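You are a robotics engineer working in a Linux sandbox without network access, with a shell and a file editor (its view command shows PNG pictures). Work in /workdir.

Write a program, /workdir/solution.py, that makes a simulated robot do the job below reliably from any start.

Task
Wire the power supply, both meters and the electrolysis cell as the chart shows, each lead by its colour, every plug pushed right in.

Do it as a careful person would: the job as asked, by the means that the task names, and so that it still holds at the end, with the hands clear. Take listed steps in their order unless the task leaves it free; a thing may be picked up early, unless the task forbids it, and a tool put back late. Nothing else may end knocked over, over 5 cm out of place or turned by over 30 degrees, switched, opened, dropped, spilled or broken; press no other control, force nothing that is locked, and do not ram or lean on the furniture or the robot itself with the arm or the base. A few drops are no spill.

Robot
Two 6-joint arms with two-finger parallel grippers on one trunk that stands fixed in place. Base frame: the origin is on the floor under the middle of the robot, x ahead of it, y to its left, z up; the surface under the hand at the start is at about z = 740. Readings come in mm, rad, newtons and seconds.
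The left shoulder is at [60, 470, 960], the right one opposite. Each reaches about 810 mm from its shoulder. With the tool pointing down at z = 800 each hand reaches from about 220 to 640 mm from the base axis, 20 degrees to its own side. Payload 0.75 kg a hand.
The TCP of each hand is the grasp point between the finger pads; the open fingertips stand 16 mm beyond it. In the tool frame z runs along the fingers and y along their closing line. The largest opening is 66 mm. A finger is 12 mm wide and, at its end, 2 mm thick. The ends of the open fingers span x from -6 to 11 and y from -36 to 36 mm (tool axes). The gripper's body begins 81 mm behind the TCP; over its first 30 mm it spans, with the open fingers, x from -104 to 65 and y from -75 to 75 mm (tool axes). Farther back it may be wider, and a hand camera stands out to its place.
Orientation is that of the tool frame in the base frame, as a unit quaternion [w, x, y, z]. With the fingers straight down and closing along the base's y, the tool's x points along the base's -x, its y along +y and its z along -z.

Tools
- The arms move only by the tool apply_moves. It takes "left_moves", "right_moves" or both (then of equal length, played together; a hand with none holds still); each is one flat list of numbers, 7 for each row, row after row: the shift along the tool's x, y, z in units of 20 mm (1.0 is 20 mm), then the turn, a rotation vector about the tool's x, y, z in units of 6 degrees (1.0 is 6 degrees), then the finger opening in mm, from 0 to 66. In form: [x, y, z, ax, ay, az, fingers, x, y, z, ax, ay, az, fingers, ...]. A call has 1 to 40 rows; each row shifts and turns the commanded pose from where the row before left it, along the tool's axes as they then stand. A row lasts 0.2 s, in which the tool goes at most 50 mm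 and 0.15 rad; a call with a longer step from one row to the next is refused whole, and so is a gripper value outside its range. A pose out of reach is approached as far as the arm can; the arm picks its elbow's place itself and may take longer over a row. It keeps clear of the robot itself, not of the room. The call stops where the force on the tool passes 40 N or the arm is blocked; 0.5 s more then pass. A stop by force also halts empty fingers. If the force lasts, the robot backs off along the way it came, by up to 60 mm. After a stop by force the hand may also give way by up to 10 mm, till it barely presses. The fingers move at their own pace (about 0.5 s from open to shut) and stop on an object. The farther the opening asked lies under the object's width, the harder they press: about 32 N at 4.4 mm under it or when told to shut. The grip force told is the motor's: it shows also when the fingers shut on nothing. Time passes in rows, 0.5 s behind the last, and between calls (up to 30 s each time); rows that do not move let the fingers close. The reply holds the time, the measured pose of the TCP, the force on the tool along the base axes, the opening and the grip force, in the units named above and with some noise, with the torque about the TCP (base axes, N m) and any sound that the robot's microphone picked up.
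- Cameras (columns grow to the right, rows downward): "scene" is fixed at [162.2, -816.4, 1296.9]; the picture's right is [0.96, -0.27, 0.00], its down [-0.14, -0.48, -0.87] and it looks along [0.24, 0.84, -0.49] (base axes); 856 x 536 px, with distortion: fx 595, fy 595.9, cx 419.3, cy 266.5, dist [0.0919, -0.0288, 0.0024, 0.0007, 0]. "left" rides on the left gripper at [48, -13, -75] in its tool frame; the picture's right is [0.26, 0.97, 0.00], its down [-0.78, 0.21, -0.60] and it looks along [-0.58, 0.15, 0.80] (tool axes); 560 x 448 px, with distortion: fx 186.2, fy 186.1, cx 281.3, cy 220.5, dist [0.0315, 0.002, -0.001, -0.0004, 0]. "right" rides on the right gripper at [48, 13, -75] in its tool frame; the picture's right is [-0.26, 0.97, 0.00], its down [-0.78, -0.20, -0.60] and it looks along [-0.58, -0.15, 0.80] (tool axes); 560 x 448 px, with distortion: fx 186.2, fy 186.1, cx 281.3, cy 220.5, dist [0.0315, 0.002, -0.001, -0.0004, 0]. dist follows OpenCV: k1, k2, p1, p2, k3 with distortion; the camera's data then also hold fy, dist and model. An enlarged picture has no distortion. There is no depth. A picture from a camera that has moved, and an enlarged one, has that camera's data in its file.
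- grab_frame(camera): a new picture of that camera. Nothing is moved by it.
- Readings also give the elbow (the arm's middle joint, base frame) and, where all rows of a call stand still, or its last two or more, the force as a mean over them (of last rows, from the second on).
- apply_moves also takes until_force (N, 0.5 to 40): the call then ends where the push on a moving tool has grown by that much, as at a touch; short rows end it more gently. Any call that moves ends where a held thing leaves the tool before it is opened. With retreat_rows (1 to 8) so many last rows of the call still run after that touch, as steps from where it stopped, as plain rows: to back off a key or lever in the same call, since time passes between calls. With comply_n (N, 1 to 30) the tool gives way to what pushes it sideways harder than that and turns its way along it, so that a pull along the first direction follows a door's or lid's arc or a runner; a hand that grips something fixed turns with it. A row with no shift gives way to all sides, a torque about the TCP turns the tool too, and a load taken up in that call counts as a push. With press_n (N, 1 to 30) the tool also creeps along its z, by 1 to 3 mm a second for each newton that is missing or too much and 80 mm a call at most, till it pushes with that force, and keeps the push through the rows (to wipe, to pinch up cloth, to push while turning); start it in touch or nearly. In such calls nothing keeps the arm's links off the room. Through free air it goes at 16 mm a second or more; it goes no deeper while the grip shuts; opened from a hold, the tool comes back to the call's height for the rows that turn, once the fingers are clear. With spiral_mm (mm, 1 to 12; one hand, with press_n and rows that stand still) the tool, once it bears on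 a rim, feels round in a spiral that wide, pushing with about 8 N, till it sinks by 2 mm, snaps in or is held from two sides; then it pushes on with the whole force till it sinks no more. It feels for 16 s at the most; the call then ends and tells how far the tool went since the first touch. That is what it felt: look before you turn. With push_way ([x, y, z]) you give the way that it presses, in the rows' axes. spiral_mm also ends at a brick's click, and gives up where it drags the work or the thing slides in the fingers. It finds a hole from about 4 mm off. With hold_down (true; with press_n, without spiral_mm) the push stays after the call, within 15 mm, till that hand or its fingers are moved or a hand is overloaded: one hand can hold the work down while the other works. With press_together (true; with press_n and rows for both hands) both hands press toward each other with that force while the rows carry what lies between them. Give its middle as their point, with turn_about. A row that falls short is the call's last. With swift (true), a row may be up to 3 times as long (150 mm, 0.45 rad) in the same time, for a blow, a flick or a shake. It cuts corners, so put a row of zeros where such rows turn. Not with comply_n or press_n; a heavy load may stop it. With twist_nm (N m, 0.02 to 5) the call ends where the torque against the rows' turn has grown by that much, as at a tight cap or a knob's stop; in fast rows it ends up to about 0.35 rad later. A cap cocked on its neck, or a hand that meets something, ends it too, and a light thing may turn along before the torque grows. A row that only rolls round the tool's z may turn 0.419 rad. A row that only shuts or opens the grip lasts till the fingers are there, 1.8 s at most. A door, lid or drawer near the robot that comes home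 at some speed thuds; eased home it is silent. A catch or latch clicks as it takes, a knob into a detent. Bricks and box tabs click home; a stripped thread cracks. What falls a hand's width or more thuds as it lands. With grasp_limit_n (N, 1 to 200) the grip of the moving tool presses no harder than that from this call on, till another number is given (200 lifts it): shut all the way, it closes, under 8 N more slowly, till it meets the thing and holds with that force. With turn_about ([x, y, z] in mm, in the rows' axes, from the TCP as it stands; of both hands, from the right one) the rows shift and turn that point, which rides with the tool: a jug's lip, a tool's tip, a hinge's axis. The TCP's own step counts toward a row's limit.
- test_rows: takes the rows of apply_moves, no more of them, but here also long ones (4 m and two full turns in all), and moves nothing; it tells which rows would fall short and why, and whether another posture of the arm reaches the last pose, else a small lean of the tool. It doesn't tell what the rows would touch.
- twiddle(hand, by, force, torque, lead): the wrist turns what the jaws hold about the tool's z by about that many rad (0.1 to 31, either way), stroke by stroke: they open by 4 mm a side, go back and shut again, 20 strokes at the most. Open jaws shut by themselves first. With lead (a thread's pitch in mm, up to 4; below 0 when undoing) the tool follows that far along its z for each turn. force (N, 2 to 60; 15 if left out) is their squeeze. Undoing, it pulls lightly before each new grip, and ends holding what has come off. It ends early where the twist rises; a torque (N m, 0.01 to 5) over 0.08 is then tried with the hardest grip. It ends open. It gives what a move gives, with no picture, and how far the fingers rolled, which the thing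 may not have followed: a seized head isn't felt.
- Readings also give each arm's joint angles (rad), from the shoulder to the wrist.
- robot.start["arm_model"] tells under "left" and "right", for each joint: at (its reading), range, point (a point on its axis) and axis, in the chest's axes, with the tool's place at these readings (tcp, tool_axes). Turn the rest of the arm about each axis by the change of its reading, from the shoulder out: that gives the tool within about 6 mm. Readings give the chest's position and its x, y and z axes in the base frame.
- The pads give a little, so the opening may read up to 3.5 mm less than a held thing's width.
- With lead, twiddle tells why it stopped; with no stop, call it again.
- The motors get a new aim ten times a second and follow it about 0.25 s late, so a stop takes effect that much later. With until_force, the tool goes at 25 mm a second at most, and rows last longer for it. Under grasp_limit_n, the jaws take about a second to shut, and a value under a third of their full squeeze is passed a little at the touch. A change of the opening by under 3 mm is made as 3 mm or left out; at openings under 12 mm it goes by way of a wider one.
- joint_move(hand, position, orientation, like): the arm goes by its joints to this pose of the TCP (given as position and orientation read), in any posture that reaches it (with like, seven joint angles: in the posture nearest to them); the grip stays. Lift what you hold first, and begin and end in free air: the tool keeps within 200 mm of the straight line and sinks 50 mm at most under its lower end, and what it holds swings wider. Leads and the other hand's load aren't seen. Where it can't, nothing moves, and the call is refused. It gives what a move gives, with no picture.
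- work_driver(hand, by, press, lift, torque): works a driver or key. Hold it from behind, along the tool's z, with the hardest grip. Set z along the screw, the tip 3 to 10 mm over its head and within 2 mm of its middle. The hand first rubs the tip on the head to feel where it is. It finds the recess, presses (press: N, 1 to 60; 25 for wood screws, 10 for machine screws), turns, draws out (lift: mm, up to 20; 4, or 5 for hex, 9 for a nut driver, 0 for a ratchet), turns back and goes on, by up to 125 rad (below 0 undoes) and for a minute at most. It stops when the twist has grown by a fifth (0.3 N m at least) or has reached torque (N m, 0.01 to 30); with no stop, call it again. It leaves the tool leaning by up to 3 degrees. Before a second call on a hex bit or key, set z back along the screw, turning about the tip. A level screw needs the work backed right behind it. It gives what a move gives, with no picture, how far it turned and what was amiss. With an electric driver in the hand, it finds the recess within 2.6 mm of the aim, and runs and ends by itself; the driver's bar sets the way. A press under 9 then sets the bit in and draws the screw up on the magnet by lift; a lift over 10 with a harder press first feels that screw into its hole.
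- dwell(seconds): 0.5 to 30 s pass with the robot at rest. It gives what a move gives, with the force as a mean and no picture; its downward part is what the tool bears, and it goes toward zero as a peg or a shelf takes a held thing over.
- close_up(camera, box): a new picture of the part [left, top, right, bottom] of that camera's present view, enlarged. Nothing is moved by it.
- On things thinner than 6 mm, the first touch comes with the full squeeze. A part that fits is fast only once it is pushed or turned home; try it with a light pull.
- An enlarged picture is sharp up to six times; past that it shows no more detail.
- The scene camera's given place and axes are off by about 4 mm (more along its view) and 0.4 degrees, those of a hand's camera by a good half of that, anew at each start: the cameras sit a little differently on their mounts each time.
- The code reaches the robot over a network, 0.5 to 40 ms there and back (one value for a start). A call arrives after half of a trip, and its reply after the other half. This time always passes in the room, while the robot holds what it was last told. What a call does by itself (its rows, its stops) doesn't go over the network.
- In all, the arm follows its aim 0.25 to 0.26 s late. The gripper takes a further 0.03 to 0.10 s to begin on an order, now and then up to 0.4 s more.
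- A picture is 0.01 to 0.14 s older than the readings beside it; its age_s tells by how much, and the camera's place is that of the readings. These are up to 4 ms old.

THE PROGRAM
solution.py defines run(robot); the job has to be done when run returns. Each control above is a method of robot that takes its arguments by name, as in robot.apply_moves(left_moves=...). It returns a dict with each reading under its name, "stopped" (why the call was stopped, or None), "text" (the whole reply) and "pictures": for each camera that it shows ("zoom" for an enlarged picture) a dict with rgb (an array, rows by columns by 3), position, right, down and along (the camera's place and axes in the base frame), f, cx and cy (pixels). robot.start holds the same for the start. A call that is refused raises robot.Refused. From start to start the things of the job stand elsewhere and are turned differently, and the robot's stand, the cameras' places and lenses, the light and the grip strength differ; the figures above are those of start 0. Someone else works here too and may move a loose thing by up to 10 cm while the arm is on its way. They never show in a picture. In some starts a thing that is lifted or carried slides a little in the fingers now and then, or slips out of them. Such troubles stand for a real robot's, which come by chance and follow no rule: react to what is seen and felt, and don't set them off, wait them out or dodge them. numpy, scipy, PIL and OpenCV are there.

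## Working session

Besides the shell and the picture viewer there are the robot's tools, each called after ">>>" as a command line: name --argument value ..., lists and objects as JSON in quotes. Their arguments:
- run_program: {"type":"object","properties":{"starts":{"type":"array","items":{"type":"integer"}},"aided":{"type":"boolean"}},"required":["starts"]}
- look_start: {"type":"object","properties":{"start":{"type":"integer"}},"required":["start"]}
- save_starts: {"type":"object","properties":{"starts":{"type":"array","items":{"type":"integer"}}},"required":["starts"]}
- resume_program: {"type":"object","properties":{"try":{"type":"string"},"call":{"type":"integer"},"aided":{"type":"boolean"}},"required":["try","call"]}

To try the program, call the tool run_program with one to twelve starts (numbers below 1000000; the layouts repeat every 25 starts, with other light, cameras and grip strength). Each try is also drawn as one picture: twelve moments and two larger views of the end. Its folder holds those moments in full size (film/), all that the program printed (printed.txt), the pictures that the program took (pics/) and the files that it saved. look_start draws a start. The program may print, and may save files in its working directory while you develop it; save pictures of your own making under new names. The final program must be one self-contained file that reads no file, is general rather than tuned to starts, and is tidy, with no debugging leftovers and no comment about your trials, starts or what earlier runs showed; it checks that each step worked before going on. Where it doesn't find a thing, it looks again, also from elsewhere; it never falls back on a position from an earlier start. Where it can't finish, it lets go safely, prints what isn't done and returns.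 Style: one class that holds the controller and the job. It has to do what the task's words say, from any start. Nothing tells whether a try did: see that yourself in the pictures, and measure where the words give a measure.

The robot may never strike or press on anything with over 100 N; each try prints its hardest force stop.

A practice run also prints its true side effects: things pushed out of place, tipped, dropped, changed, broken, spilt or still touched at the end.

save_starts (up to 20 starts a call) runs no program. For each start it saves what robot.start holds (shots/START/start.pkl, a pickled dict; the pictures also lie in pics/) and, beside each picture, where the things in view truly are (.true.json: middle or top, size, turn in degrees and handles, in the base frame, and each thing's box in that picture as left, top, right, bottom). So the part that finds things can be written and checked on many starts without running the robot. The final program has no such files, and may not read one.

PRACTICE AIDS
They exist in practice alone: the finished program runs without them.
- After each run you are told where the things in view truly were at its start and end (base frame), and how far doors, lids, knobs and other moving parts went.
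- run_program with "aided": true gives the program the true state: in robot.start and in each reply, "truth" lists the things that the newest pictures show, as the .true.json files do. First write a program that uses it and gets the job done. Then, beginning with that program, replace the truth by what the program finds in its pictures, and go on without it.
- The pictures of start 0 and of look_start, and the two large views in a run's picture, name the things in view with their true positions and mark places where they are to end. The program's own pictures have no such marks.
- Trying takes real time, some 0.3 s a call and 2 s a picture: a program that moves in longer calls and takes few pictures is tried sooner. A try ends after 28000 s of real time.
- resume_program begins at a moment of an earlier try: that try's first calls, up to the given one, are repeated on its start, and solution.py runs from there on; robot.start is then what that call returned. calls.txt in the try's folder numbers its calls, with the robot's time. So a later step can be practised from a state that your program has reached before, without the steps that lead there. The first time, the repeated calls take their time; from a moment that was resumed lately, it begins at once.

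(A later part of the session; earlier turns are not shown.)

```bash
cd /workdir && wc -l sol.py && sed -n 1,330p sol.py
```

```text
999 sol.py
"""Wires the power supply, both meters and the electrolysis cell as the chart shows.

Lengths are in mm, forces in N and angles in rad unless they are named tilt, roll or degrees.
A pose is a pair (position, axes). A plug is a pair (middle, direction of its pin).
"""
from itertools import product
from types import SimpleNamespace as Record

import cv2
import numpy as np
from scipy.ndimage import gaussian_filter1d, maximum_filter

UP = np.array([0.0, 0.0, 1.0])
TABLE = 740.0

# Devices from left to right. Sockets: (offset to the left of the middle, is red).
# Solids: (from, to behind the face, half width, height).
METER = dict(sockets=((24, True), (-24, False)), solids=((0, 120, 55, 122),))
DEVICES = {
    "supply": Record(sockets=((22, False), (-22, True)), solids=((0, 120, 80, 112),)),
    "ammeter": Record(**METER),
    "cell": Record(sockets=((66, True), (26, True), (-26, False), (-66, False)),
                   solids=((0, 120, 95, 70), (32, 120, 85, 148))),
    "voltmeter": Record(**METER),
}
# The chart: the two sockets of each lead, the left one first.
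CHART = {
    "blue": (("cell", 3), ("voltmeter", 1)),
    "green": (("cell", 1), ("voltmeter", 0)),
    "yellow": (("ammeter", 1), ("cell", 0)),
    "red": (("supply", 1), ("ammeter", 0)),
    "black": (("supply", 0), ("cell", 2)),
}
SOCKET_Z = TABLE + 35.5
DISC = 9.5                                   # radius of the coloured disc round a socket

PLUG_RINGS = ((-27, 3.5), (-17, 6), (11, 6))  # the body: (place along the plug, radius)
PLUG_Z = TABLE + 6
TIP, PIN = 27.0, 16.0                        # place of the pin's tip, length of the pin
HANDLE = -8.0                                # where the fingers take a plug

PAD = np.array([2.5, 0.0, 12.5])             # the point between the pads that holds it
HAND_BOXES = (((-125, -65), (-27, 27), (-128, -83)), ((-40, 22), (-77, 77), (-100, -80)),
              ((-22, 22), (-77, 77), (-80, -68)), ((38, 66), (-28, 28), (-92, -68)),
              ((-24, 28), (-32, 32), (-60, -48)), ((-3, 9), (-14, 14), (0, 16)))
HAND_POINTS = np.array([point for box in HAND_BOXES
                        for point in product(*(np.linspace(*side, 3) for side in box))])
JOINTS = [0, 1, 3, 4, 5, 6]
STIFFNESS = np.array([70, 200, 280, 50, 200, 20]) * 1e3   # N mm per rad
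SLACK = np.array([3, 12, 5, 3, 4, 2]) * 1e-3              # how far friction makes a joint trail
SAG = np.array([0, 6, 0, 0, 0, 0]) * 1e-3
# What a hand's readings may be off by: three shifts and six joint angles.
HAND_DOUBT = np.r_[4, 4, 4, np.radians([2, 1, 1, 3, 2, 2.5])]
HAND_DRIFT = np.r_[1.5, 1.5, 1.5, np.radians([0.3] * 6)]  # ... and its change over 200 mm
OPEN, WIDE = 24.0, 66.0


class Trouble(Exception):
    """A step did not work."""


def unit(vector):
    return vector / np.linalg.norm(vector, axis=-1, keepdims=True)


def rotation(vector):
    return cv2.Rodrigues(np.asarray(vector, float))[0]


def turn_of(matrix):
    return cv2.Rodrigues(matrix)[0].ravel()


def level(heading):
    return np.array([np.cos(heading), np.sin(heading), 0.0])


def heading_of(direction):
    return np.arctan2(direction[1], direction[0])


def axes_along(direction):
    """Rows: the direction, its left and its top."""
    left = unit(np.cross(UP, direction))
    return np.array([direction, left, np.cross(direction, left)])


def hand_axes(tilt, heading=0.0):
    """The fingers point down and lean toward the heading by tilt degrees."""
    return rotation(UP * heading) @ rotation([0, np.pi - np.radians(tilt), 0])


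def poses_between(start, end, step, angle):
    turn = turn_of(start[1].T @ end[1])
    count = int(max(np.linalg.norm(end[0] - start[0]) / step, np.linalg.norm(turn) / angle)) + 1
    return [(start[0] + (end[0] - start[0]) * part, start[1] @ rotation(turn * part))
            for part in np.arange(1, count + 1) / count]


def forward(arm, joints):
    """The tool's position, axes and Jacobian at these joint readings."""
    turn, shift, axes, points = np.eye(3), np.zeros(3), [], []
    for axis, point, angle in zip(arm.axes, arm.points, joints - arm.home):
        axes.append(turn @ axis)
        points.append(turn @ point + shift)
        joint = rotation(axis * angle)
        shift, turn = shift + turn @ (point - joint @ point), turn @ joint
    tcp, axes = turn @ arm.tool[0] + shift, np.array(axes)
    return tcp, turn @ arm.tool[1], np.vstack([np.cross(axes, tcp - np.array(points)).T, axes.T])


def corrected(position, axes, jacobian, error):
    """Where a tool truly is that reads so."""
    return position + error[:3], rotation(jacobian[3:] @ error[3:]) @ axes


def inverse(arm, pose, joints, error=np.zeros(9)):
    """The joint readings near the given ones that bring the tool to the pose, or None."""
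    for _ in range(40):
        state = forward(arm, joints)
        position, axes = corrected(*state, error)
        miss = np.r_[pose[0] - position, turn_of(pose[1] @ axes.T)]
        if np.linalg.norm(miss[:3]) + 200 * np.linalg.norm(miss[3:]) < 0.02:
            return joints
        step = np.linalg.lstsq(state[2], miss, rcond=None)[0]
        joints = joints + step / max(1.0, np.abs(step).max() / 0.3)
    return None


def project(view, points):
    local = (points - view.position) @ view.axes
    return view.focus * local[..., :2] / np.maximum(local[..., 2:], 1e-3) + view.centre


def sample(image, pixels):
    pixels = np.clip(pixels, -9, 9999).astype(np.float32)
    return cv2.remap(image, pixels[..., 0], pixels[..., 1], cv2.INTER_LINEAR,
                     borderMode=cv2.BORDER_CONSTANT, borderValue=(np.nan,) * 3)


def likeness(image, colour):
    """How much each pixel has of a lead's colour."""
    red, green, blue = np.moveaxis(image, -1, 0)
    return {"red": lambda: red - np.maximum(green, blue),
            "green": lambda: green - np.maximum(red, blue),
            "blue": lambda: blue - np.maximum(red, green),
            "yellow": lambda: np.minimum(red, green) - blue,
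            "black": lambda: -image.max(-1)}[colour]()


def slopes(profiles):
    return np.nan_to_num(gaussian_filter1d(profiles, 1.5, order=1, axis=1, mode="nearest"))


def peaks(responses, places):
    """Where each row of responses is greatest, between the samples, and how great it is."""
    rows = np.arange(len(responses))
    best = np.clip(responses.argmax(1), 1, len(places) - 2)
    before, top, after = (responses[rows, best + step] for step in (-1, 0, 1))
    between = 0.5 * (before - after) / np.minimum(before - 2 * top + after, -1e-9)
    return places[best] + np.clip(between, -1, 1) * (places[1] - places[0]), top


def fit_disc(view, centre, side, radius, share):
    """Fits a circle to the rim of a socket's disc, of which that share has to show."""
    angles = np.arange(72) * np.pi / 36
    spokes = np.outer(np.cos(angles), side) + np.outer(np.sin(angles), UP)
    terms = np.c_[np.ones(72), np.cos(angles), np.sin(angles), np.cos(2 * angles), np.sin(2 * angles)]
    restraint = np.diag([0.05] * 3 + [20 * (1 - share) ** 3] * 2)
    green = np.ascontiguousarray(view.rgb[..., 1])
    for reach in (0.25, 0.2, 0.18):
        radii = radius * (1 + np.linspace(-reach, reach, 31))
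        rim, rise = peaks(slopes(sample(green, project(
            view, centre + spokes[:, None] * radii[:, None]))), radii)
        seen = np.clip(rise / (0.3 * np.percentile(rise, 85) + 1e-6), 0, 1) ** 2
        misses = rim - radius
        for scale in (1.0, 0.5, 0.3, 0.15, 0.15):
            weights = seen / (1 + (misses / scale) ** 2)
            change = np.linalg.solve(terms.T * weights @ terms + restraint,
                                     terms.T * weights @ (rim - radius))
            misses = rim - radius - terms @ change
        centre, radius = centre + change[1] * side + change[2] * UP, radius + change[0]
    on_rim = (np.abs(misses) < 0.3) & (seen > 0.5)
    if on_rim.mean() < share:
        return None
    inner, outer = (np.nanmedian(sample(view.log, project(
        view, centre + spokes[on_rim, None] * radius * part))[:, 0], 0) for part in (0.85, 1.2))
    return Record(place=view.position + (centre - view.position) * DISC / radius, centre=centre,
                  red=inner[0] - inner[1] > 0.6, face=outer, share=on_rim.mean(), view=view)


def find_discs(view, origin, side, span, radii, share):
    """The sockets' discs on an upright plane, within span (sideways, upward) of its origin."""
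    step = 0.8
    across, upward = (np.arange(-half - 15, half + 15, step) for half in span)
    points = origin + across[None, :, None] * side + upward[:, None, None] * UP
    plane = sample(np.ascontiguousarray(view.log[..., 1]), project(view, points))

    def shifted(offset):
        move = np.float32([[1, 0, -offset[0] / step], [0, 1, -offset[1] / step]])
        return cv2.warpAffine(plane, move, plane.shape[::-1], borderValue=np.nan)

    spokes = [level(angle)[:2] for angle in np.arange(16) * np.pi / 8]
    scores = []
    for radius in radii:
        rises = [shifted(1.15 * radius * spoke) - shifted(0.82 * radius * spoke) for spoke in spokes]
        rises = np.sort(np.tanh(np.nan_to_num(rises)), 0)[::-1]
        scores.append(rises[int(share * 10):int(share * 16) + 2].mean(0))
    score = np.max(scores, 0)
    score[np.abs(upward) > span[1]] = score[:, np.abs(across) > span[0]] = 0
    found = []
    tops = zip(*np.nonzero((score > 0.2) & (score == maximum_filter(score, 9))))
    for top in sorted(tops, key=lambda top: -score[top])[:16]:
        radius = radii[np.argmax([layer[top] for layer in scores])]
        disc = fit_disc(view, points[top], side, radius, share)
        if disc and all(np.linalg.norm(disc.centre - other.centre) > DISC for other in found):
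            found.append(disc)
    return found


def name_discs(discs):
    """Tells the devices by the order of their sockets' colours and by their faces."""
    groups, named = [], {}
    for disc in sorted(discs, key=lambda disc: -disc.centre[1]):
        if groups and np.linalg.norm(disc.place - groups[-1][-1].place) < 68:
            groups[-1].append(disc)
        else:
            groups.append([disc])
    for group in groups:
        face = np.mean([disc.face for disc in group], 0)
        fits = {"ammeter": likeness(face, "yellow") > 0.6, "voltmeter": face[2] > face[0] - 0.1}
        for name, device in DEVICES.items():
            offsets, reds = zip(*device.sockets)
            width = np.linalg.norm(group[0].place - group[-1].place) / (offsets[0] - offsets[-1])
            if tuple(disc.red for disc in group) == reds and fits.get(name, True) and 0.7 < width < 1.3:
                named.update({(name, index): disc for index, disc in enumerate(group)})
    return named


def plug_surface():
    angles = np.arange(32) * np.pi / 16
    return np.vstack([np.c_[np.full(32, place), radius * np.cos(angles), radius * np.sin(angles)]
                      for place, radius in PLUG_RINGS])


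PLUG_SURFACE = plug_surface()


def outline(view, plug, count=80):
    """Points on a plug's outline (in its own axes), and the outward normals in the picture."""
    pixels = project(view, plug[0] + PLUG_SURFACE @ axes_along(plug[1]))
    hull = cv2.convexHull(pixels.astype(np.float32), returnPoints=False)[:, 0]
    hull = np.r_[hull, hull[0]]
    sides = np.diff(pixels[hull], axis=0)
    run = np.r_[0, np.cumsum(np.linalg.norm(sides, axis=1))]
    marks = (np.arange(count) + 0.5) * run[-1] / count
    points = np.array([np.interp(marks, run, column) for column in PLUG_SURFACE[hull].T]).T
    return points, unit(sides[np.searchsorted(run, marks) - 1])[:, ::-1] * [1, -1]


def varied(plug, change):
    """The plug shifted along its own three axes and turned to the left and upward."""
    axes = axes_along(plug[1])
    return plug[0] + change[:3] @ axes, unit(np.r_[1, change[3:]] @ axes)


def plug_pixels(view, plug, points):
    return project(view, plug[0] + points @ axes_along(plug[1]))


def best_start(view, colour, plug, along, across, degrees):
    """The pose near the given one at which a plug's outline parts its colour best from the rest."""
    points, normals = outline(view, plug, 40)
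    margin = normals * 1.3 * view.focus[0] / np.linalg.norm(plug[0] - view.position)
    image, trials = likeness(view.log, colour), []
    shifts = np.array(list(product(along, across, [0]))) @ axes_along(plug[1])
    for turn in np.radians(degrees):
        direction = varied(plug, np.array([0, 0, 0, np.tan(turn), 0]))[1]
        pixels = project(view, plug[0] + shifts[:, None] + points @ axes_along(direction))
        steps = np.nan_to_num(sample(image, pixels - margin) - sample(image, pixels + margin))
        scores = np.tanh(steps / 0.6).mean(1)
        trials.append((scores.max(), (plug[0] + shifts[scores.argmax()], direction)))
    return max(trials, key=lambda trial: trial[0])


def fit_plug(view, colour, expected, doubt, start=None, visible=None):
    """Fits a plug's outline. Gives the plug and the share of the outline that lies on edges."""
    axes, plug = axes_along(expected[1]), start or expected
    change = np.r_[axes @ (plug[0] - expected[0]), axes[1:] @ plug[1] / (axes[0] @ plug[1])]
    scale = view.focus[0] / ((plug[0] - view.position) @ view.axes[:, 2])
    for reach, image in ((3.0, view.log), (2.0, view.log), (1.5, view.rgb), (2.0, view.rgb)):
        points, normals = outline(view, plug)
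        if visible:
            keep = visible(points)
            points, normals = points[keep], normals[keep]
        pixels = plug_pixels(view, plug, points)
        offsets = np.linspace(-reach, reach, 25)
        profiles = sample(image, pixels[:, None] + normals[:, None] * offsets[:, None] * scale)
        edges, rise = peaks(-slopes(likeness(profiles, colour)), offsets)
        seen = np.clip(rise / (0.3 * np.percentile(rise, 75) + 1e-6), 0, 1) ** 2
        slope = np.array([((plug_pixels(view, varied(expected, change + step), points) - pixels)
                           * normals).sum(1) for step in np.eye(5) * 1e-3]).T / (1e-3 * scale)
        step = np.zeros(5)
        for spread in (1.5, 0.8, 0.4, 0.25, 0.25):
            weights = seen / (1 + ((edges - slope @ step) / spread) ** 2) / 0.4 ** 2
            step = np.linalg.solve(slope.T * weights @ slope + np.diag(doubt ** -2.0),
                                   slope.T * weights @ edges - change / doubt ** 2)
        change = change + step
        plug = varied(expected, change)
    return plug, np.mean((np.abs(edges - slope @ step) < 0.2 + 0.6 / scale) & (seen > 0.3))


def find_plugs(view, colour, low, high, hidden):
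    """The plugs of a colour that lie on the table between two corners, best first."""
    step = 1.5
    grid = np.meshgrid(np.arange(low[0], high[0], step), np.arange(low[1], high[1], step))
    points = np.stack([*grid, np.full(grid[0].shape, PLUG_Z)], -1)
    plane = sample(np.where(hidden, np.float32(np.nan), likeness(view.log, colour)),
                   project(view, points))
    shown = np.isfinite(plane)
    if shown.mean() < 0.02:
        return []
    plane[~shown] = np.median(plane[shown])
    y, x = np.mgrid[-12:13, -12:13] * step
    headings, scores = np.arange(15) * np.pi / 15, []
    for heading in headings:
        along, across = (x * way[0] + y * way[1] for way in axes_along(level(heading))[:2])
        bands = [(np.abs(along) < 13) & (np.abs(across - middle) < 1.6)
                 for middle in (3, -3, 11, -11)]
        means = [cv2.filter2D(plane, -1, np.float32(band / band.sum())) for band in bands]
```

```bash
cd /workdir && sed -n 330,800p sol.py
```

```text
        means = [cv2.filter2D(plane, -1, np.float32(band / band.sum())) for band in bands]
        scores.append(np.minimum(*means[:2]) - (means[2] + means[3]) / 2)
    score, found = np.max(scores, 0) * shown, []
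    tops = zip(*np.nonzero((score > 0.15) & (score == maximum_filter(score, 9))))
    for top in sorted(tops, key=lambda top: -score[top])[:6]:
        way = level(headings[np.argmax([layer[top] for layer in scores])])
        contrast, start = max((best_start(view, colour, (points[top], way * sign),
                                          np.arange(-12, 16, 1.5), np.arange(-3, 3.1, 1),
                                          np.arange(-15, 16, 5)) for sign in (1, -1)),
                              key=lambda trial: trial[0])
        plug, share = fit_plug(view, colour, start, np.array([5, 5, 0.7, 0.3, 0.01]))
        if share > 0.5 and contrast > 0.15:
            found.append((share * contrast, plug))
    plugs = []
    for quality, plug in sorted(found, key=lambda item: -item[0]):
        if all(np.linalg.norm(plug[0] - other[0]) > 11 for other in plugs):
            plugs.append(plug)
    return plugs


class Wiring:
    """Controls the two arms and does the job."""

    def __init__(self, robot):
        self.robot, self.reading = robot, robot.start
        # The filter's state: (x, y, heading) of each device's face, then each hand's error.
        self.slots = {name: slice(3 * index, 3 * index + 3) for index, name in enumerate(DEVICES)}
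        self.state = np.zeros(30)
        self.doubt = np.diag(np.r_[np.zeros(12), HAND_DOUBT, HAND_DOUBT] ** 2)
        self.located = set()
        self.arms = [self.make_arm("left", 1, slice(12, 21)), self.make_arm("right", -1, slice(21, 30))]
        self.loose = {colour: [] for colour in CHART}
        self.plugged = {}

    # ---------------------------------------------------------------- arms

    def make_arm(self, name, side, slot):
        start = self.robot.start
        model, camera = start["arm_model"][name], start["pictures"][name]
        chest, turn = np.array(start["chest position"]), np.array(start["chest axes"])
        home = np.array(model["at"])[JOINTS]
        position, axes = self.read_pose(name)
        arm = Record(
            name=name, side=side, slot=slot, home=home, joints=home, grip=WIDE, travelled=0.0,
            limits=np.array(model["range"])[JOINTS], axes=unit(np.array(model["axis"])[JOINTS] @ turn),
            points=chest + np.array(model["point"])[JOINTS] @ turn, tool=(position, axes),
            command=(position, axes), slack=SLACK.copy(), bias=np.zeros(3), way=np.zeros(6),
            held=None, parked=False, pad=PAD.copy())
        arm.camera = self.mounted(arm, camera)
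        return arm

    def read_pose(self, name):
        real, *vector = unit(np.array(self.reading[name + "_orientation"]))
        size = np.linalg.norm(vector)
        return (np.array(self.reading[name + "_position"], float),
                rotation(np.array(vector) / size * 2 * np.arctan2(size, real)))

    def pose(self, arm):
        return corrected(*forward(arm, arm.joints), self.state[arm.slot])

    def joints_for(self, arm, pose, seed=None):
        return inverse(arm, pose, arm.home if seed is None else seed, self.state[arm.slot])

    def strain(self, arm, *poses):
        """How awkward the poses are for the arm; infinite where it can't take one of them."""
        worst = 0.0
        for pose in poses:
            joints = self.joints_for(arm, pose)
            if joints is None or self.collides(pose):
                return np.inf
            room = np.minimum(joints - arm.limits[:, 0], arm.limits[:, 1] - joints).min()
            if room < 0.06 or joints[2] < 0.33 or joints[4] < 0.14 or abs(joints[3]) > 1.8:
                return np.inf
            worst = max(worst, 3 * (0.4 - joints[4]), 2 * (0.7 - joints[2]), 4 * (0.2 - room))
        return worst

    def collides(self, pose, margin=4.0):
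        points = pose[0] + HAND_POINTS @ pose[1].T
        for name in self.located:
            origin, axes = self.face(name)
            behind, left, height = ((points - origin) @ axes.T).T
            for front, back, half, top in DEVICES[name].solids:
                if np.any((behind > front - margin) & (behind < back + margin)
                          & (np.abs(left) < half + margin) & (height < top + margin)):
                    return True
        return False

    def play(self, arm, commands, **options):
        """Sends the arm through the commanded poses. Tells whether it ran to the end."""
        rows, last = [], arm.command
        for command in commands:
            for pose in poses_between(last, command, 48, 0.14):
                rows.append((pose, [*(last[1].T @ (pose[0] - last[0]) / 20),
                                    *(np.degrees(turn_of(last[1].T @ pose[1])) / 6), arm.grip]))
                last = pose
        arm.parked, self.heard = False, ""
        for first in range(0, len(rows), 40):
            batch = rows[first:first + 40]
            before = self.read_pose(arm.name)
            numbers = [float(number) for _, row in batch for number in row]
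            self.reading = self.robot.apply_moves(**{arm.name + "_moves": numbers}, **options)
            self.heard += self.reading["text"]
            now = self.read_pose(arm.name)
            read = np.array(self.reading[arm.name + "_joint angles"])[JOINTS]
            joints = inverse(arm, now, read)
            arm.joints = read if joints is None else joints
            arm.travelled += (np.linalg.norm(now[0] - before[0])
                              + 200 * np.linalg.norm(turn_of(now[1] @ before[1].T)))
            if self.reading["stopped"] or "out of reach" in self.reading["text"]:
                arm.command = now
                return False
            arm.command = batch[-1][0]
        return True

    @staticmethod
    def aim(arm, joints, way):
        """The command that holds joints there which have been turning that way."""
        position, axes, _ = forward(arm, joints + way * arm.slack - SAG)
        return position + arm.bias, axes

    def move(self, arm, *goals, step=35.0, free=True):
        """Takes the hand to the goals in straight lines, leading each joint by its friction."""
        joints, start, commands = arm.joints, self.pose(arm), []
        for goal in goals:
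            for pose in poses_between(start, goal, step, 0.11):
                before, joints = joints, self.joints_for(arm, pose, joints)
                if joints is None:
                    raise Trouble(f"the {arm.name} arm can't get there")
                arm.way = np.sign(joints - before) * (np.abs(joints - before) > 5e-4)
                if not commands:
                    commands.append(self.aim(arm, before, arm.way))
                commands.append(self.aim(arm, joints, arm.way))
            start = goal
        if not self.play(arm, commands):
            raise Trouble(f"the {arm.name} arm was stopped")
        if free:
            arm.bias += 0.4 * np.clip(start[0] - self.pose(arm)[0], -8, 8)
            arm.slack[:3] += 0.12 * np.clip(arm.way * (joints - arm.joints), -0.01, 0.01)[:3]
            arm.slack = np.clip(arm.slack, 0.4 * SLACK, 2.5 * SLACK)

    def nudge(self, arm, shift):
        """Shifts the command a little, and across the slack of any joint that has to turn back."""
        jacobian = forward(arm, arm.joints)[2]
        turns = np.linalg.lstsq(jacobian, np.r_[shift, 0, 0, 0], rcond=None)[0]
        way = np.where(np.abs(turns) > 1e-3, np.sign(turns), arm.way)
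        across = jacobian[:3, :3] @ (0.7 * (way - arm.way) * arm.slack)[:3]
        arm.way = way
        if not self.play(arm, [(arm.command[0] + shift + across, arm.command[1])]):
            raise Trouble(f"the {arm.name} arm was stopped")

    def slide(self, arm, point, target, direction, step, give):
        """Leads a point of the hand in small steps along a line to the target.

        Gives 0 when it is there, or by how much it has been held up once that exceeds give.
        """
        def way_left():
            position, axes = self.pose(arm)
            return target - position - axes @ point

        behind = 0.0
        while behind < give:
            left = way_left() @ direction
            if left < 1:
                return 0.0
            aside = 0.7 * (way_left() - left * direction)
            ahead = min(step, left + 0.5)
            self.nudge(arm, ahead * direction + aside / max(1, np.linalg.norm(aside) / (0.6 * ahead)))
            behind = max(0.0, behind + 0.85 * ahead - (left - way_left() @ direction))
        return behind

    def travel(self, arm, goal):
        """Takes the hand to a pose by a way above the leads and in front of the devices."""
        for other in self.arms:
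            if other is not arm and not other.parked:
                self.park(other)
        self.move(arm, *self.detour(self.pose(arm), goal), goal)

    def detour(self, start, goal):
        if np.linalg.norm((goal[0] - start[0])[:2]) < 30:
            return []
        low, high = sorted((start[0][1], goal[0][1]))
        faces = [self.face(name)[0] for name in self.located]
        front = min([x for x, y, _ in faces if low - 140 < y < high + 140], default=np.inf) - 75
        return [(np.array([min(x, front), y, max(z, TABLE + 85)]), axes)
                for (x, y, z), axes in (start, goal)]

    def park(self, arm):
        goal = np.array([300, 380 * arm.side, TABLE + 240]), hand_axes(10)
        self.move(arm, *self.detour(self.pose(arm), goal), goal, step=45)
        arm.parked = True

    def set_grip(self, arm, opening):
        arm.grip = opening
        self.play(arm, [arm.command] * 3)

    def width(self, arm):
        return self.reading[arm.name + "_gripper_width"]

    # ---------------------------------------------------------------- seeing

    def mounted(self, arm, picture):
        """A picture's camera in the tool's axes."""
        position, axes = self.read_pose(arm.name)
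        frame = np.array([picture[key] for key in ("right", "down", "along")]).T
        return Record(position=axes.T @ (picture["position"] - position),
                      axes=rotation(turn_of(axes.T @ frame)),
                      focus=np.array([picture["f"], picture.get("fy", picture["f"])]),
                      centre=np.array([picture["cx"], picture["cy"]]), size=picture["rgb"].shape[1::-1])

    @staticmethod
    def placed(camera, pose):
        view = Record(**vars(camera))
        view.position, view.axes = pose[0] + pose[1] @ camera.position, pose[1] @ camera.axes
        view.mount = camera
        return view

    def photo(self, arm, box):
        picture = self.robot.close_up(camera=arm.name, box=[int(edge) for edge in box])["pictures"]["zoom"]
        camera = self.mounted(arm, picture)
        camera.rgb = cv2.GaussianBlur(picture["rgb"].astype(np.float32), (0, 0), 0.9)
        camera.log = np.log(camera.rgb + 10)
        return self.placed(camera, self.pose(arm))

    def look_at(self, arm, points, margin):
        """An enlarged picture that shows the points and a margin round them."""
        view = self.placed(arm.camera, self.pose(arm))
        corners = np.array(points)[:, None] + margin * np.vstack([np.eye(3), -np.eye(3)])
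        pixels, size = project(view, corners.reshape(-1, 3)), np.array(view.size)
        half = size / 2 * np.clip((np.ptp(pixels, axis=0) / size).max(), 1 / 6, 0.8)
        middle = np.clip((pixels.min(0) + pixels.max(0)) / 2, half, size - half)
        return self.photo(arm, np.r_[middle - half, middle + half])

    # ---------------------------------------------------------------- devices

    def face(self, name, state=None):
        """The foot of a device's face, and its axes: inward, left, up."""
        x, y, heading = (self.state if state is None else state)[self.slots[name]]
        return np.array([x, y, TABLE]), axes_along(level(heading))

    def socket(self, socket, state=None):
        origin, axes = self.face(socket[0], state)
        offset = DEVICES[socket[0]].sockets[socket[1]][0]
        return origin + offset * axes[1] + (SOCKET_Z - TABLE) * UP, axes[0]

    def plug_at(self, socket, depth):
        """A plug on a socket's axis with its pin that deep in."""
        mouth, inward = self.socket(socket)
        return mouth + (depth - TIP) * inward, inward

    def loosen(self, name, *spread):
        slot = self.slots[name]
        self.doubt[slot, slot] += np.diag(np.square(spread))

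    def absorb(self, arm, discs):
        """Updates the devices' places and the hand's error by the discs seen from this pose."""
        fading = np.ones(30)
        fading[arm.slot] = np.exp(-(arm.travelled + 15) / 400 * (HAND_DRIFT / HAND_DOUBT) ** 2)
        arm.travelled = 0.0
        self.doubt *= np.outer(fading, fading)
        self.doubt[arm.slot, arm.slot] += np.diag((1 - fading[arm.slot] ** 2) * HAND_DOUBT ** 2)
        reading, sights = forward(arm, arm.joints), []
        for socket, disc in discs.items():
            sight = (disc.place - disc.view.position) @ disc.view.axes
            distance, ray = np.linalg.norm(sight), unit(sight)
            spread = np.array([0.012 / disc.share, 0.0012, 0.0012]) * distance
            across = unit(np.cross(ray, [0, 1, 0]))
            sights.append((socket, disc.view.mount, sight,
                           np.array([ray, across, np.cross(ray, across)]) / spread[:, None]))

        def misses(state):
            position, axes = corrected(*reading, state[arm.slot])
            return np.concatenate([
                weight @ (((self.socket(socket, state)[0] - position) @ axes - mount.position)
                          @ mount.axes - sight) for socket, mount, sight, weight in sights])

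        state = self.state
        for round_ in range(5):
            miss = misses(state)
            slope = np.array([misses(state + step) - miss for step in np.eye(30) * 1e-5]).T / 1e-5
            noise = np.diag(1 + (miss / 3) ** 2 * (round_ > 1))
            gain = self.doubt @ slope.T @ np.linalg.inv(slope @ self.doubt @ slope.T + noise)
            state = self.state + gain @ (slope @ (state - self.state) - miss)
        self.state = state
        self.doubt -= gain @ slope @ self.doubt
        self.doubt = (self.doubt + self.doubt.T) / 2

    def survey_from(self, arm, y, heading, depth):
        self.travel(arm, (np.array([depth - 205, y, TABLE + 185]), hand_axes(38, heading)))
        width, height = arm.camera.size
        discs = []
        for left in (0, width / 4, width / 2):
            view = self.photo(arm, [left, 0, left + width / 2, height / 2 + 20])
            origin = np.array([depth, y, SOCKET_Z])
            for disc in find_discs(view, origin, np.array([0, 1.0, 0]), (380, 60),
                                   (7.5, 8.4, 9.5, 10.7, 12), 0.7):
                if all(np.linalg.norm(disc.centre - other.centre) > DISC for other in discs):
                    discs.append(disc)
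        named = name_discs(discs)
        for name in {name for name, _ in named}:
            middle = np.mean([disc.place for socket, disc in named.items() if socket[0] == name], 0)
            if name not in self.located:
                self.state[self.slots[name]] = middle[0], middle[1], 0
                self.loosen(name, 100, 100, 0.15)
                self.located.add(name)
        if named:
            self.absorb(arm, named)

    def survey(self):
        """Finds the devices, and with them what each hand's readings are off by."""
        for arm in self.arms:
            for y, heading in ((230, 0.25), (120, -0.25), (10, 0.1)):
                faces = [self.face(name)[0][0] for name in self.located]
                self.survey_from(arm, y * arm.side, heading * arm.side, np.mean(faces or [520]))
        missing = [name for name in DEVICES if name not in self.located]
        if missing:
            raise Trouble("not found: " + ", ".join(missing))

    def sight_sockets(self, arm, sockets, reach, share):
        """Looks at sockets of one device where they are expected. Gives those that were seen."""
        view = self.look_at(arm, [self.socket(socket)[0] for socket in sockets], reach + 14)
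        side, seen = self.face(sockets[0][0])[1][1], {}
        for socket in sockets:
            mouth = self.socket(socket)[0]
            discs = [disc for disc in find_discs(view, mouth, side, (reach, reach), (8.8, DISC, 10.2), share)
                     if disc.red == DEVICES[socket[0]].sockets[socket[1]][1]
                     and np.linalg.norm(disc.place - disc.centre) < reach + 6]
            if discs:
                seen[socket] = max(discs, key=lambda disc: disc.share)
        if seen:
            self.absorb(arm, seen)
        return seen

    def sight_device(self, arm, socket):
        """Looks from above at a socket and its neighbours, to learn just how their device stands."""
        name, index = socket
        sockets = [(name, other) for other in range(len(DEVICES[name].sockets)) if abs(other - index) < 2]
        middle, inward = self.socket(socket)[0], self.socket(socket)[1]
        middle = (middle + self.socket((name, index ^ 1))[0]) / 2
        poses = []
        for tilt, turn in product((30, 22), (0, -0.35, -0.7)):
            axes = hand_axes(tilt, heading_of(inward) + turn * arm.side)
            poses.append((middle - axes @ ([48, 0, -75] + 205 * unit(np.array([-0.3, 0, 1]))), axes))
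        self.travel(arm, min(poses, key=lambda pose: min(self.strain(arm, pose), 9) // 0.5))
        if not self.sight_sockets(arm, sockets, 16, 0.35):
            raise Trouble(f"the sockets of the {name} aren't where they were")

    # ---------------------------------------------------------------- loose plugs

    def hidden(self, view):
        """The pixels that show the fingers, a device or a plug that is in."""
        mask = np.zeros(view.size[::-1], np.uint8)
        solids = []
        for name in self.located:
            origin, axes = self.face(name)
            solids += [origin + np.array(list(product((front - 2, back), (-half - 3, half + 3), (0, top)))) @ axes
                       for front, back, half, top in DEVICES[name].solids]
        for socket in self.plugged:
            middle, inward = self.plug_at(socket, PIN)
            solids.append(middle + PLUG_SURFACE * [1, 1.3, 1.3] @ axes_along(inward))
        for solid in solids:
            if ((solid - view.position) @ view.axes[:, 2]).min() > 10:
                cv2.fillConvexPoly(mask, cv2.convexHull(project(view, solid).astype(np.int32)), 1)
        rows, columns = np.indices(mask.shape)
        rays = np.dstack([(np.dstack([columns, rows]) - view.centre) / view.focus,
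                          np.ones(mask.shape)]) @ view.mount.axes.T
        return (mask > 0) | (rays[..., 0] < -0.45 * rays[..., 2])

    def overview(self, arm, x, y, colours):
        """Looks down on the table round a place and notes the plugs that lie there."""
        self.travel(arm, (np.array([x - 80, y, TABLE + 230]), hand_axes(15)))
        low, high = np.array([x - 130, y - 170]), np.array([x + 130, y + 170])
        view = self.look_at(arm, [[x + dx, y + dy, PLUG_Z] for dx, dy in product((-110, 110), (-150, 150))], 10)
        hidden = self.hidden(view)
        for colour in colours:
            found = find_plugs(view, colour, low, high, hidden)[:2]
            kept = [plug for plug in self.loose[colour]
                    if all(np.linalg.norm(plug[0] - new[0]) > 25 for new in found)]
            self.loose[colour] = (found + kept)[:2]

    def search(self, colour, sockets):
        """Looks for as many loose plugs of a colour as there are open sockets."""
        mouths = [self.socket(socket)[0] for socket in sockets]
        likely = [plug[0][1] for plug in self.loose[colour]] or [mouth[1] + 40 for mouth in mouths]
        if np.ptp(likely) < 180:
            likely = [np.mean(likely)]
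        others = sorted(range(-400, 501, 150), key=lambda y: min(abs(y - near) for near in likely))
        front = np.mean([self.face(name)[0][0] for name in DEVICES])
        self.loose[colour] = []
        for x, y in [(front - 105, y) for y in likely + others] + [(front - 170, y) for y in others]:
            self.overview(self.arms[int(y < 0)], x, y, [colour])
            if len(self.loose[colour]) >= len(sockets):
                break
        if not self.loose[colour]:
            raise Trouble(f"no loose {colour} plug is to be seen")
        return self.loose[colour][:len(sockets)]

    # ---------------------------------------------------------------- planning

    @staticmethod
    def grasp_pose(plug, tilt, pad=PAD, back=0.0, above=0.0):
        axes = hand_axes(tilt, heading_of(plug[1]))
        return plug[0] + (HANDLE - back) * plug[1] + above * UP - axes @ pad, axes

    @staticmethod
    def carrying(held, plug, roll=0.0):
        """The hand's pose that brings a plug, held so in the tool's axes, to the given place."""
        left = unit(np.array([0, 1, 0]) - held[1][1] * held[1])
        in_hand = np.array([held[1], left, np.cross(held[1], left)])
        axes = rotation(-plug[1] * np.radians(roll)) @ axes_along(plug[1]).T @ in_hand
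        return plug[0] - axes @ held[0], axes

    @staticmethod
    def held_at(tilt):
        direction = hand_axes(tilt)[0]
        return PAD - HANDLE * direction, direction

    def plan_roll(self, arm, held, socket):
        """The cost and the roll about the plug with which the arm reaches a socket best."""
        options = []
        for roll in np.array([0, 10, 20, 30, 40]) * arm.side:
            poses = [self.carrying(held, self.plug_at(socket, depth), roll) for depth in (-40, PIN)]
            beyond = self.joints_for(arm, self.carrying(held, self.plug_at(socket, PIN + 18), roll))
            if beyond is not None and beyond[2] > 0.3 and beyond[1] < arm.limits[1, 1] - 0.04:
                options.append((self.strain(arm, *poses) + abs(roll) / 40, roll))
                if options[-1][0] <= (abs(roll) + 10) / 40:
                    break
        return min(options, default=(np.inf, 0))

    def grasp_strain(self, arm, plug, tilt):
        return self.strain(arm, self.grasp_pose(plug, tilt), self.grasp_pose(plug, tilt, back=12, above=38))

    def plan(self, plug, socket):
        """The arm and tilt that serve to take a plug and to push it in, or None."""
        options = []
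        for arm, tilt in product(self.arms, (15, 20, 25, 30, 38)):
            cost = self.grasp_strain(arm, plug, tilt) + abs(tilt - 27) / 40
            if np.isfinite(cost):
                cost += self.plan_roll(arm, self.held_at(tilt), socket)[0]
            if np.isfinite(cost):
                options.append((cost, arm, tilt))
        return min(options, key=lambda option: option[0])[1:] if options else None

    def plan_relay(self, plug, socket):
        """An arm, tilt and place for laying a plug where it can be taken to its socket."""
        mouth = self.socket(socket)[0]
        others = [other[0] for plugs in self.loose.values() for other in plugs if other is not plug]
        spots = [np.array([mouth[0] - back, y, PLUG_Z]) for back in (100, 130, 160)
                 for y in np.linspace(plug[0][1], mouth[1], 7)]
        spots.sort(key=lambda spot: np.linalg.norm(spot - plug[0]) + 5 * sum(
            max(0, 45 - np.linalg.norm((spot - other) * [0.5, 1, 0])) for other in others))
        heading = heading_of(plug[1])
        ahead = level(heading - np.clip(heading, -1.6, 1.6))
        for spot in spots:
            if not all(self.plan((spot + [0, dy, 0], level(0)), socket) for dy in (-15, 15)):
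                continue
            for tilt, sign, arm in product((25, 12, 0), (1, -1), self.arms):
                ends = [(plug[0] + HANDLE * (1 - sign) * plug[1], plug[1] * sign),
                        (spot + HANDLE * (1 - sign) * ahead, ahead * sign)]
                if max(self.grasp_strain(arm, end, tilt) for end in ends) < np.inf:
                    return arm, tilt, sign, ends[1]
        raise Trouble("a plug lies where no hand can take it")

    # ---------------------------------------------------------------- handling

    def take(self, arm, colour, plug, tilt, sign=1):
        """Picks a plug up from the table; with sign -1 the hand faces the plug's other way."""
        def pose(**offsets):
            facing = plug[0] + HANDLE * (1 - sign) * plug[1], plug[1] * sign
            return self.grasp_pose(facing, tilt, arm.pad, **offsets)

        arm.grip = OPEN
```

```bash
cd /workdir && cat dev/wrap.py dev/mk.sh dev/rl.py; ls runs | tail -3; ls runs/015
```

```text
# ======== dev logging ========
import pickle as _pk, time as _tm, sys as _sys, traceback as _tb
np.set_printoptions(precision=1, suppress=True, linewidth=220)
_MAXT=3; _LOG=[]; _OUT=[None]; _TRUTH={}; _W=[None]
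def _P(*a):
    if _OUT[0] is None: _OUT[0]=open('log.txt','w')
    print(*a,file=_OUT[0],flush=True)
class _Rec:
    def __init__(s,r): s._r=r; s.start=r.start; s.Refused=getattr(r,'Refused',Exception); s.n=0; _LOG.append(('start',{},_strip(r.start)))
    def __getattr__(s,name):
        def f(**k):
            o=getattr(s._r,name)(**k); s.n+=1; _LOG.append((name,k,_strip(o))); _TRUTH['now']=o.get('truth') or []
            for t in _TRUTH['now']:
                if 'plug' not in t['name']: _TRUTH[t['name']]=t
            if o.get('stopped'): _P('   STOPPED',s.n,o['stopped'])
            if name=='apply_moves':
                x=[l for l in o['text'].split('\n') if not l.startswith(('left_','right_','chest','clock','left joints','right joints')) and l.strip()]
                if x: _P('   TEXT',s.n,x)
            return o
        return f
def _strip(o): return {k:({c:{a:b for a,b in p.items() if a!='rgb'} for c,p in v.items()} if k=='pictures' else v) for k,v in o.items()}
def _pl(p): return f"{p[0]} h{np.degrees(heading_of(p[1])):.1f} p{np.degrees(np.arcsin(p[1][2])):.1f}"
def _tp(colour,near):
    T=[t for t in _TRUTH.get('now',[]) if t['name']==colour+' plug']
    if not T: return ''
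    t=min(T,key=lambda t:np.linalg.norm(np.array(t['centre'])-near)); return f"true {t['centre']} h{(t['yaw']+270)%360-180:.0f} p{t['tilt']-90}"
def _held(w,arm):
    p,R=w.pose(arm); return p+R@arm.held[0],R@arm.held[1]
def _tip(w,arm,so):
    m,a=_held(w,arm); s,i=w.socket(so); return axes_along(i)@(m+TIP*a-s)
def _wrap(name,after=None,before=None):
    f=getattr(Wiring,name)
    def g(w,*a,**k):
        b=before(w,*a,**k) if before else None
        try: r=f(w,*a,**k)
        except Trouble as e:
            if name=='wire_one': 
                _P(f'[{w.robot.n}] TROUBLE',e); _TRUTH['n']=_TRUTH.get('n',0)+1
                if _TRUTH['n']>=_MAXT: raise RuntimeError('too many troubles')
            raise
        t=after(w,r,b,*a,**k) if after else None
        if t: _P(f"[{w.robot.n} {w.reading['clock']:.0f}s] {name}",t)
        return r
    setattr(Wiring,name,g)
def _dev(w): return ' '.join(f"{n[:3]} {w.state[s][0]:.1f},{w.state[s][1]:.1f},{np.degrees(w.state[s][2]):.1f}" for n,s in w.slots.items())
def _tdev(n):
    t=_TRUTH.get({'supply':'power supply','cell':'electrolysis cell'}.get(n,n))
    if not t: return ''
    h=np.radians(t['yaw']+90); return f"true {np.array(t['centre'][:2])-60*level(h)[:2]} {t['yaw']+90:.0f}"
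def _err(w,arm): return f"t{w.state[arm.slot][:3]} w{np.degrees(forward(arm,arm.joints)[2][3:]@w.state[arm.slot][3:])}"
_wrap('survey_from',lambda w,r,b,arm,*a:f"{arm.name} {_dev(w)} {_err(w,arm)}")
_wrap('search',lambda w,r,b,c,s:f"{c} "+' | '.join(_pl(p)+' '+_tp(c,p[0]) for p in r))
_wrap('plan_relay',lambda w,r,b,*a:f"{r[0].name} tilt {r[1]} sign {r[2]} {_pl(r[3])}")
_wrap('take',lambda w,r,b,arm,c,p,tilt,sign=1:f"{arm.name} {c} tilt {tilt} width {w.width(arm)} grip {w.reading[arm.name+'_finger_force']}")
_wrap('set_grip',lambda w,r,b,arm,o:f"{o} pad {w.pose(arm)[0]+w.pose(arm)[1]@PAD} F {w.reading[arm.name+'_ft_force']}" if o==0 else None)
_wrap('sight_held',lambda w,r,b,arm,c:f"{_pl(_held(w,arm))} {_tp(c,_held(w,arm)[0])} change {arm.held[0]-b[0]} {np.degrees(np.cross(b[1],arm.held[1]))}",lambda w,arm,c:arm.held)
_wrap('sight_sockets',lambda w,r,b,arm,so,*a:f"{[(s[1],round(float(d.share),2)) for s,d in r.items()]} moved {w.state[w.slots[so[0][0]]]*[1,1,57.3]-b[0]} hand {w.state[arm.slot][:3]-b[1]} now {w.state[w.slots[so[0][0]]]*[1,1,57.3]} {_tdev(so[0][0])} {_err(w,arm)}",lambda w,arm,so,*a:(w.state[w.slots[so[0][0]]]*[1,1,57.3],w.state[arm.slot][:3].copy()))
_wrap('insert',lambda w,r,b,arm,c,so:f"{c} {so} -> {r} roll {b}",lambda w,arm,c,so:(_TRUTH.update(so=so,c=c),w.plan_roll(arm,arm.held,so)[1])[1])
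_wrap('check_plugged',lambda w,r,b,arm,c,so:f"{np.round(r,2)} {_tp(c,w.socket(so)[0])}")
def _play(w,r,b,arm,*a,**k):
    if arm.held is not None and 'so' in _TRUTH and np.linalg.norm(_tip(w,arm,_TRUTH['so']))<30:
        return f"tip {_tip(w,arm,_TRUTH['so'])} F {w.reading[arm.name+'_ft_force']} w {w.width(arm)} {_tp(_TRUTH['c'],_held(w,arm)[0])} {_tdev(_TRUTH['so'][0])}"
_SNAP={}
def _snap(w,arm,box):
    import copy; fr=[(f.f_code.co_name,{k:v for k,v in f.f_locals.items() if k in('colour','socket','sockets','reach','share','plug','x','y','depth')}) for f,_ in _tb.walk_stack(_sys._getframe(2)) if f.f_code.co_name in('sight_sockets','sight_held','take','overview','check_plugged','survey_from')][:1]
    _SNAP[w.robot.n+1]=(arm.name,fr,_pk.dumps({k:v for k,v in w.__dict__.items() if k not in('robot','reading')}),_strip(w.reading))
_wrap('photo',None,_snap)
_wrap('play',_play); _wrap('wire_one')
def run(robot):
    r=_Rec(robot); t=_tm.time()
    try: w=Wiring(r); w.run(); _P('END',len(w.plugged),'real',round(_tm.time()-t))
    except Exception: _P(_tb.format_exc()); print('CRASH')
    finally: _pk.dump(_LOG,open('log.pkl','wb')); _pk.dump(_SNAP,open('snap.pkl','wb'))
cd /workdir; cat sol.py dev/wrap.py > solution.py; python3 -m py_compile solution.py
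import sys,pickle,glob,os; sys.path[:0]=['/workdir','/workdir/dev']
import numpy as np, cv2, sol
from sol import *
np.set_printoptions(precision=1, suppress=True, linewidth=220)
def rdir(run): return sorted(glob.glob(f'/workdir/runs/{run}*'))[0]
def load(run):
    d=rdir(run); L=pickle.load(open(d+'/log.pkl','rb')); F=sorted(glob.glob(d+'/pics/*_zoom.png'),key=lambda f:int(os.path.basename(f).split('_')[0]))
    return L,dict(zip([i for i,(n,k,o) in enumerate(L) if n=='close_up'],F))
class Fake:
    def __init__(s,L):
        s.start=L[0][2]
        for p in s.start['pictures'].values(): p['rgb']=np.zeros((448,560,3),np.uint8)
def joints(run):
    L,_=load(run); w=Wiring(Fake(L)); out={}
    for i,(n,k,o) in enumerate(L):
        if n!='apply_moves': continue
        w.reading=o
        for a in w.arms:
            if a.name+'_moves' in k:
                p,R=a.command; path=[]
                q=inverse(a,w.read_pose(a.name),np.array(o[a.name+'_joint angles'])[JOINTS])
                for r in np.array(k[a.name+'_moves']).reshape(-1,7): p=p+R@r[:3]*20; R=R@rotation(np.radians(r[3:6]*6)); path.append((p,R))
                a.command=w.read_pose(a.name) if o['stopped'] else (p,R)
                out[i]=Record(arm=a,q=q,dq=q-a.joints,e=inverse(a,a.command,q)-q,path=path,o=o,J=forward(a,q)[2]); a.joints=q
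    return out
if __name__=='__main__':
    from mont import mont
    if os.path.exists('/workdir/v/m.png'): os.remove('/workdir/v/m.png')
    L,F=load(sys.argv[1]); W=int(sys.argv[3]); ims=[]
    for c in sys.argv[4:]:
        im=cv2.imread(F[int(c)]); cv2.putText(im,c,(4,24),0,0.8,(255,0,255),2); ims.append(im)
    mont(ims,'/workdir/v/m.png',int(sys.argv[2]),(W,W*4//5))
013_start0
014_start0
015_start0ls: cannot access 'runs/015': No such file or directory
```

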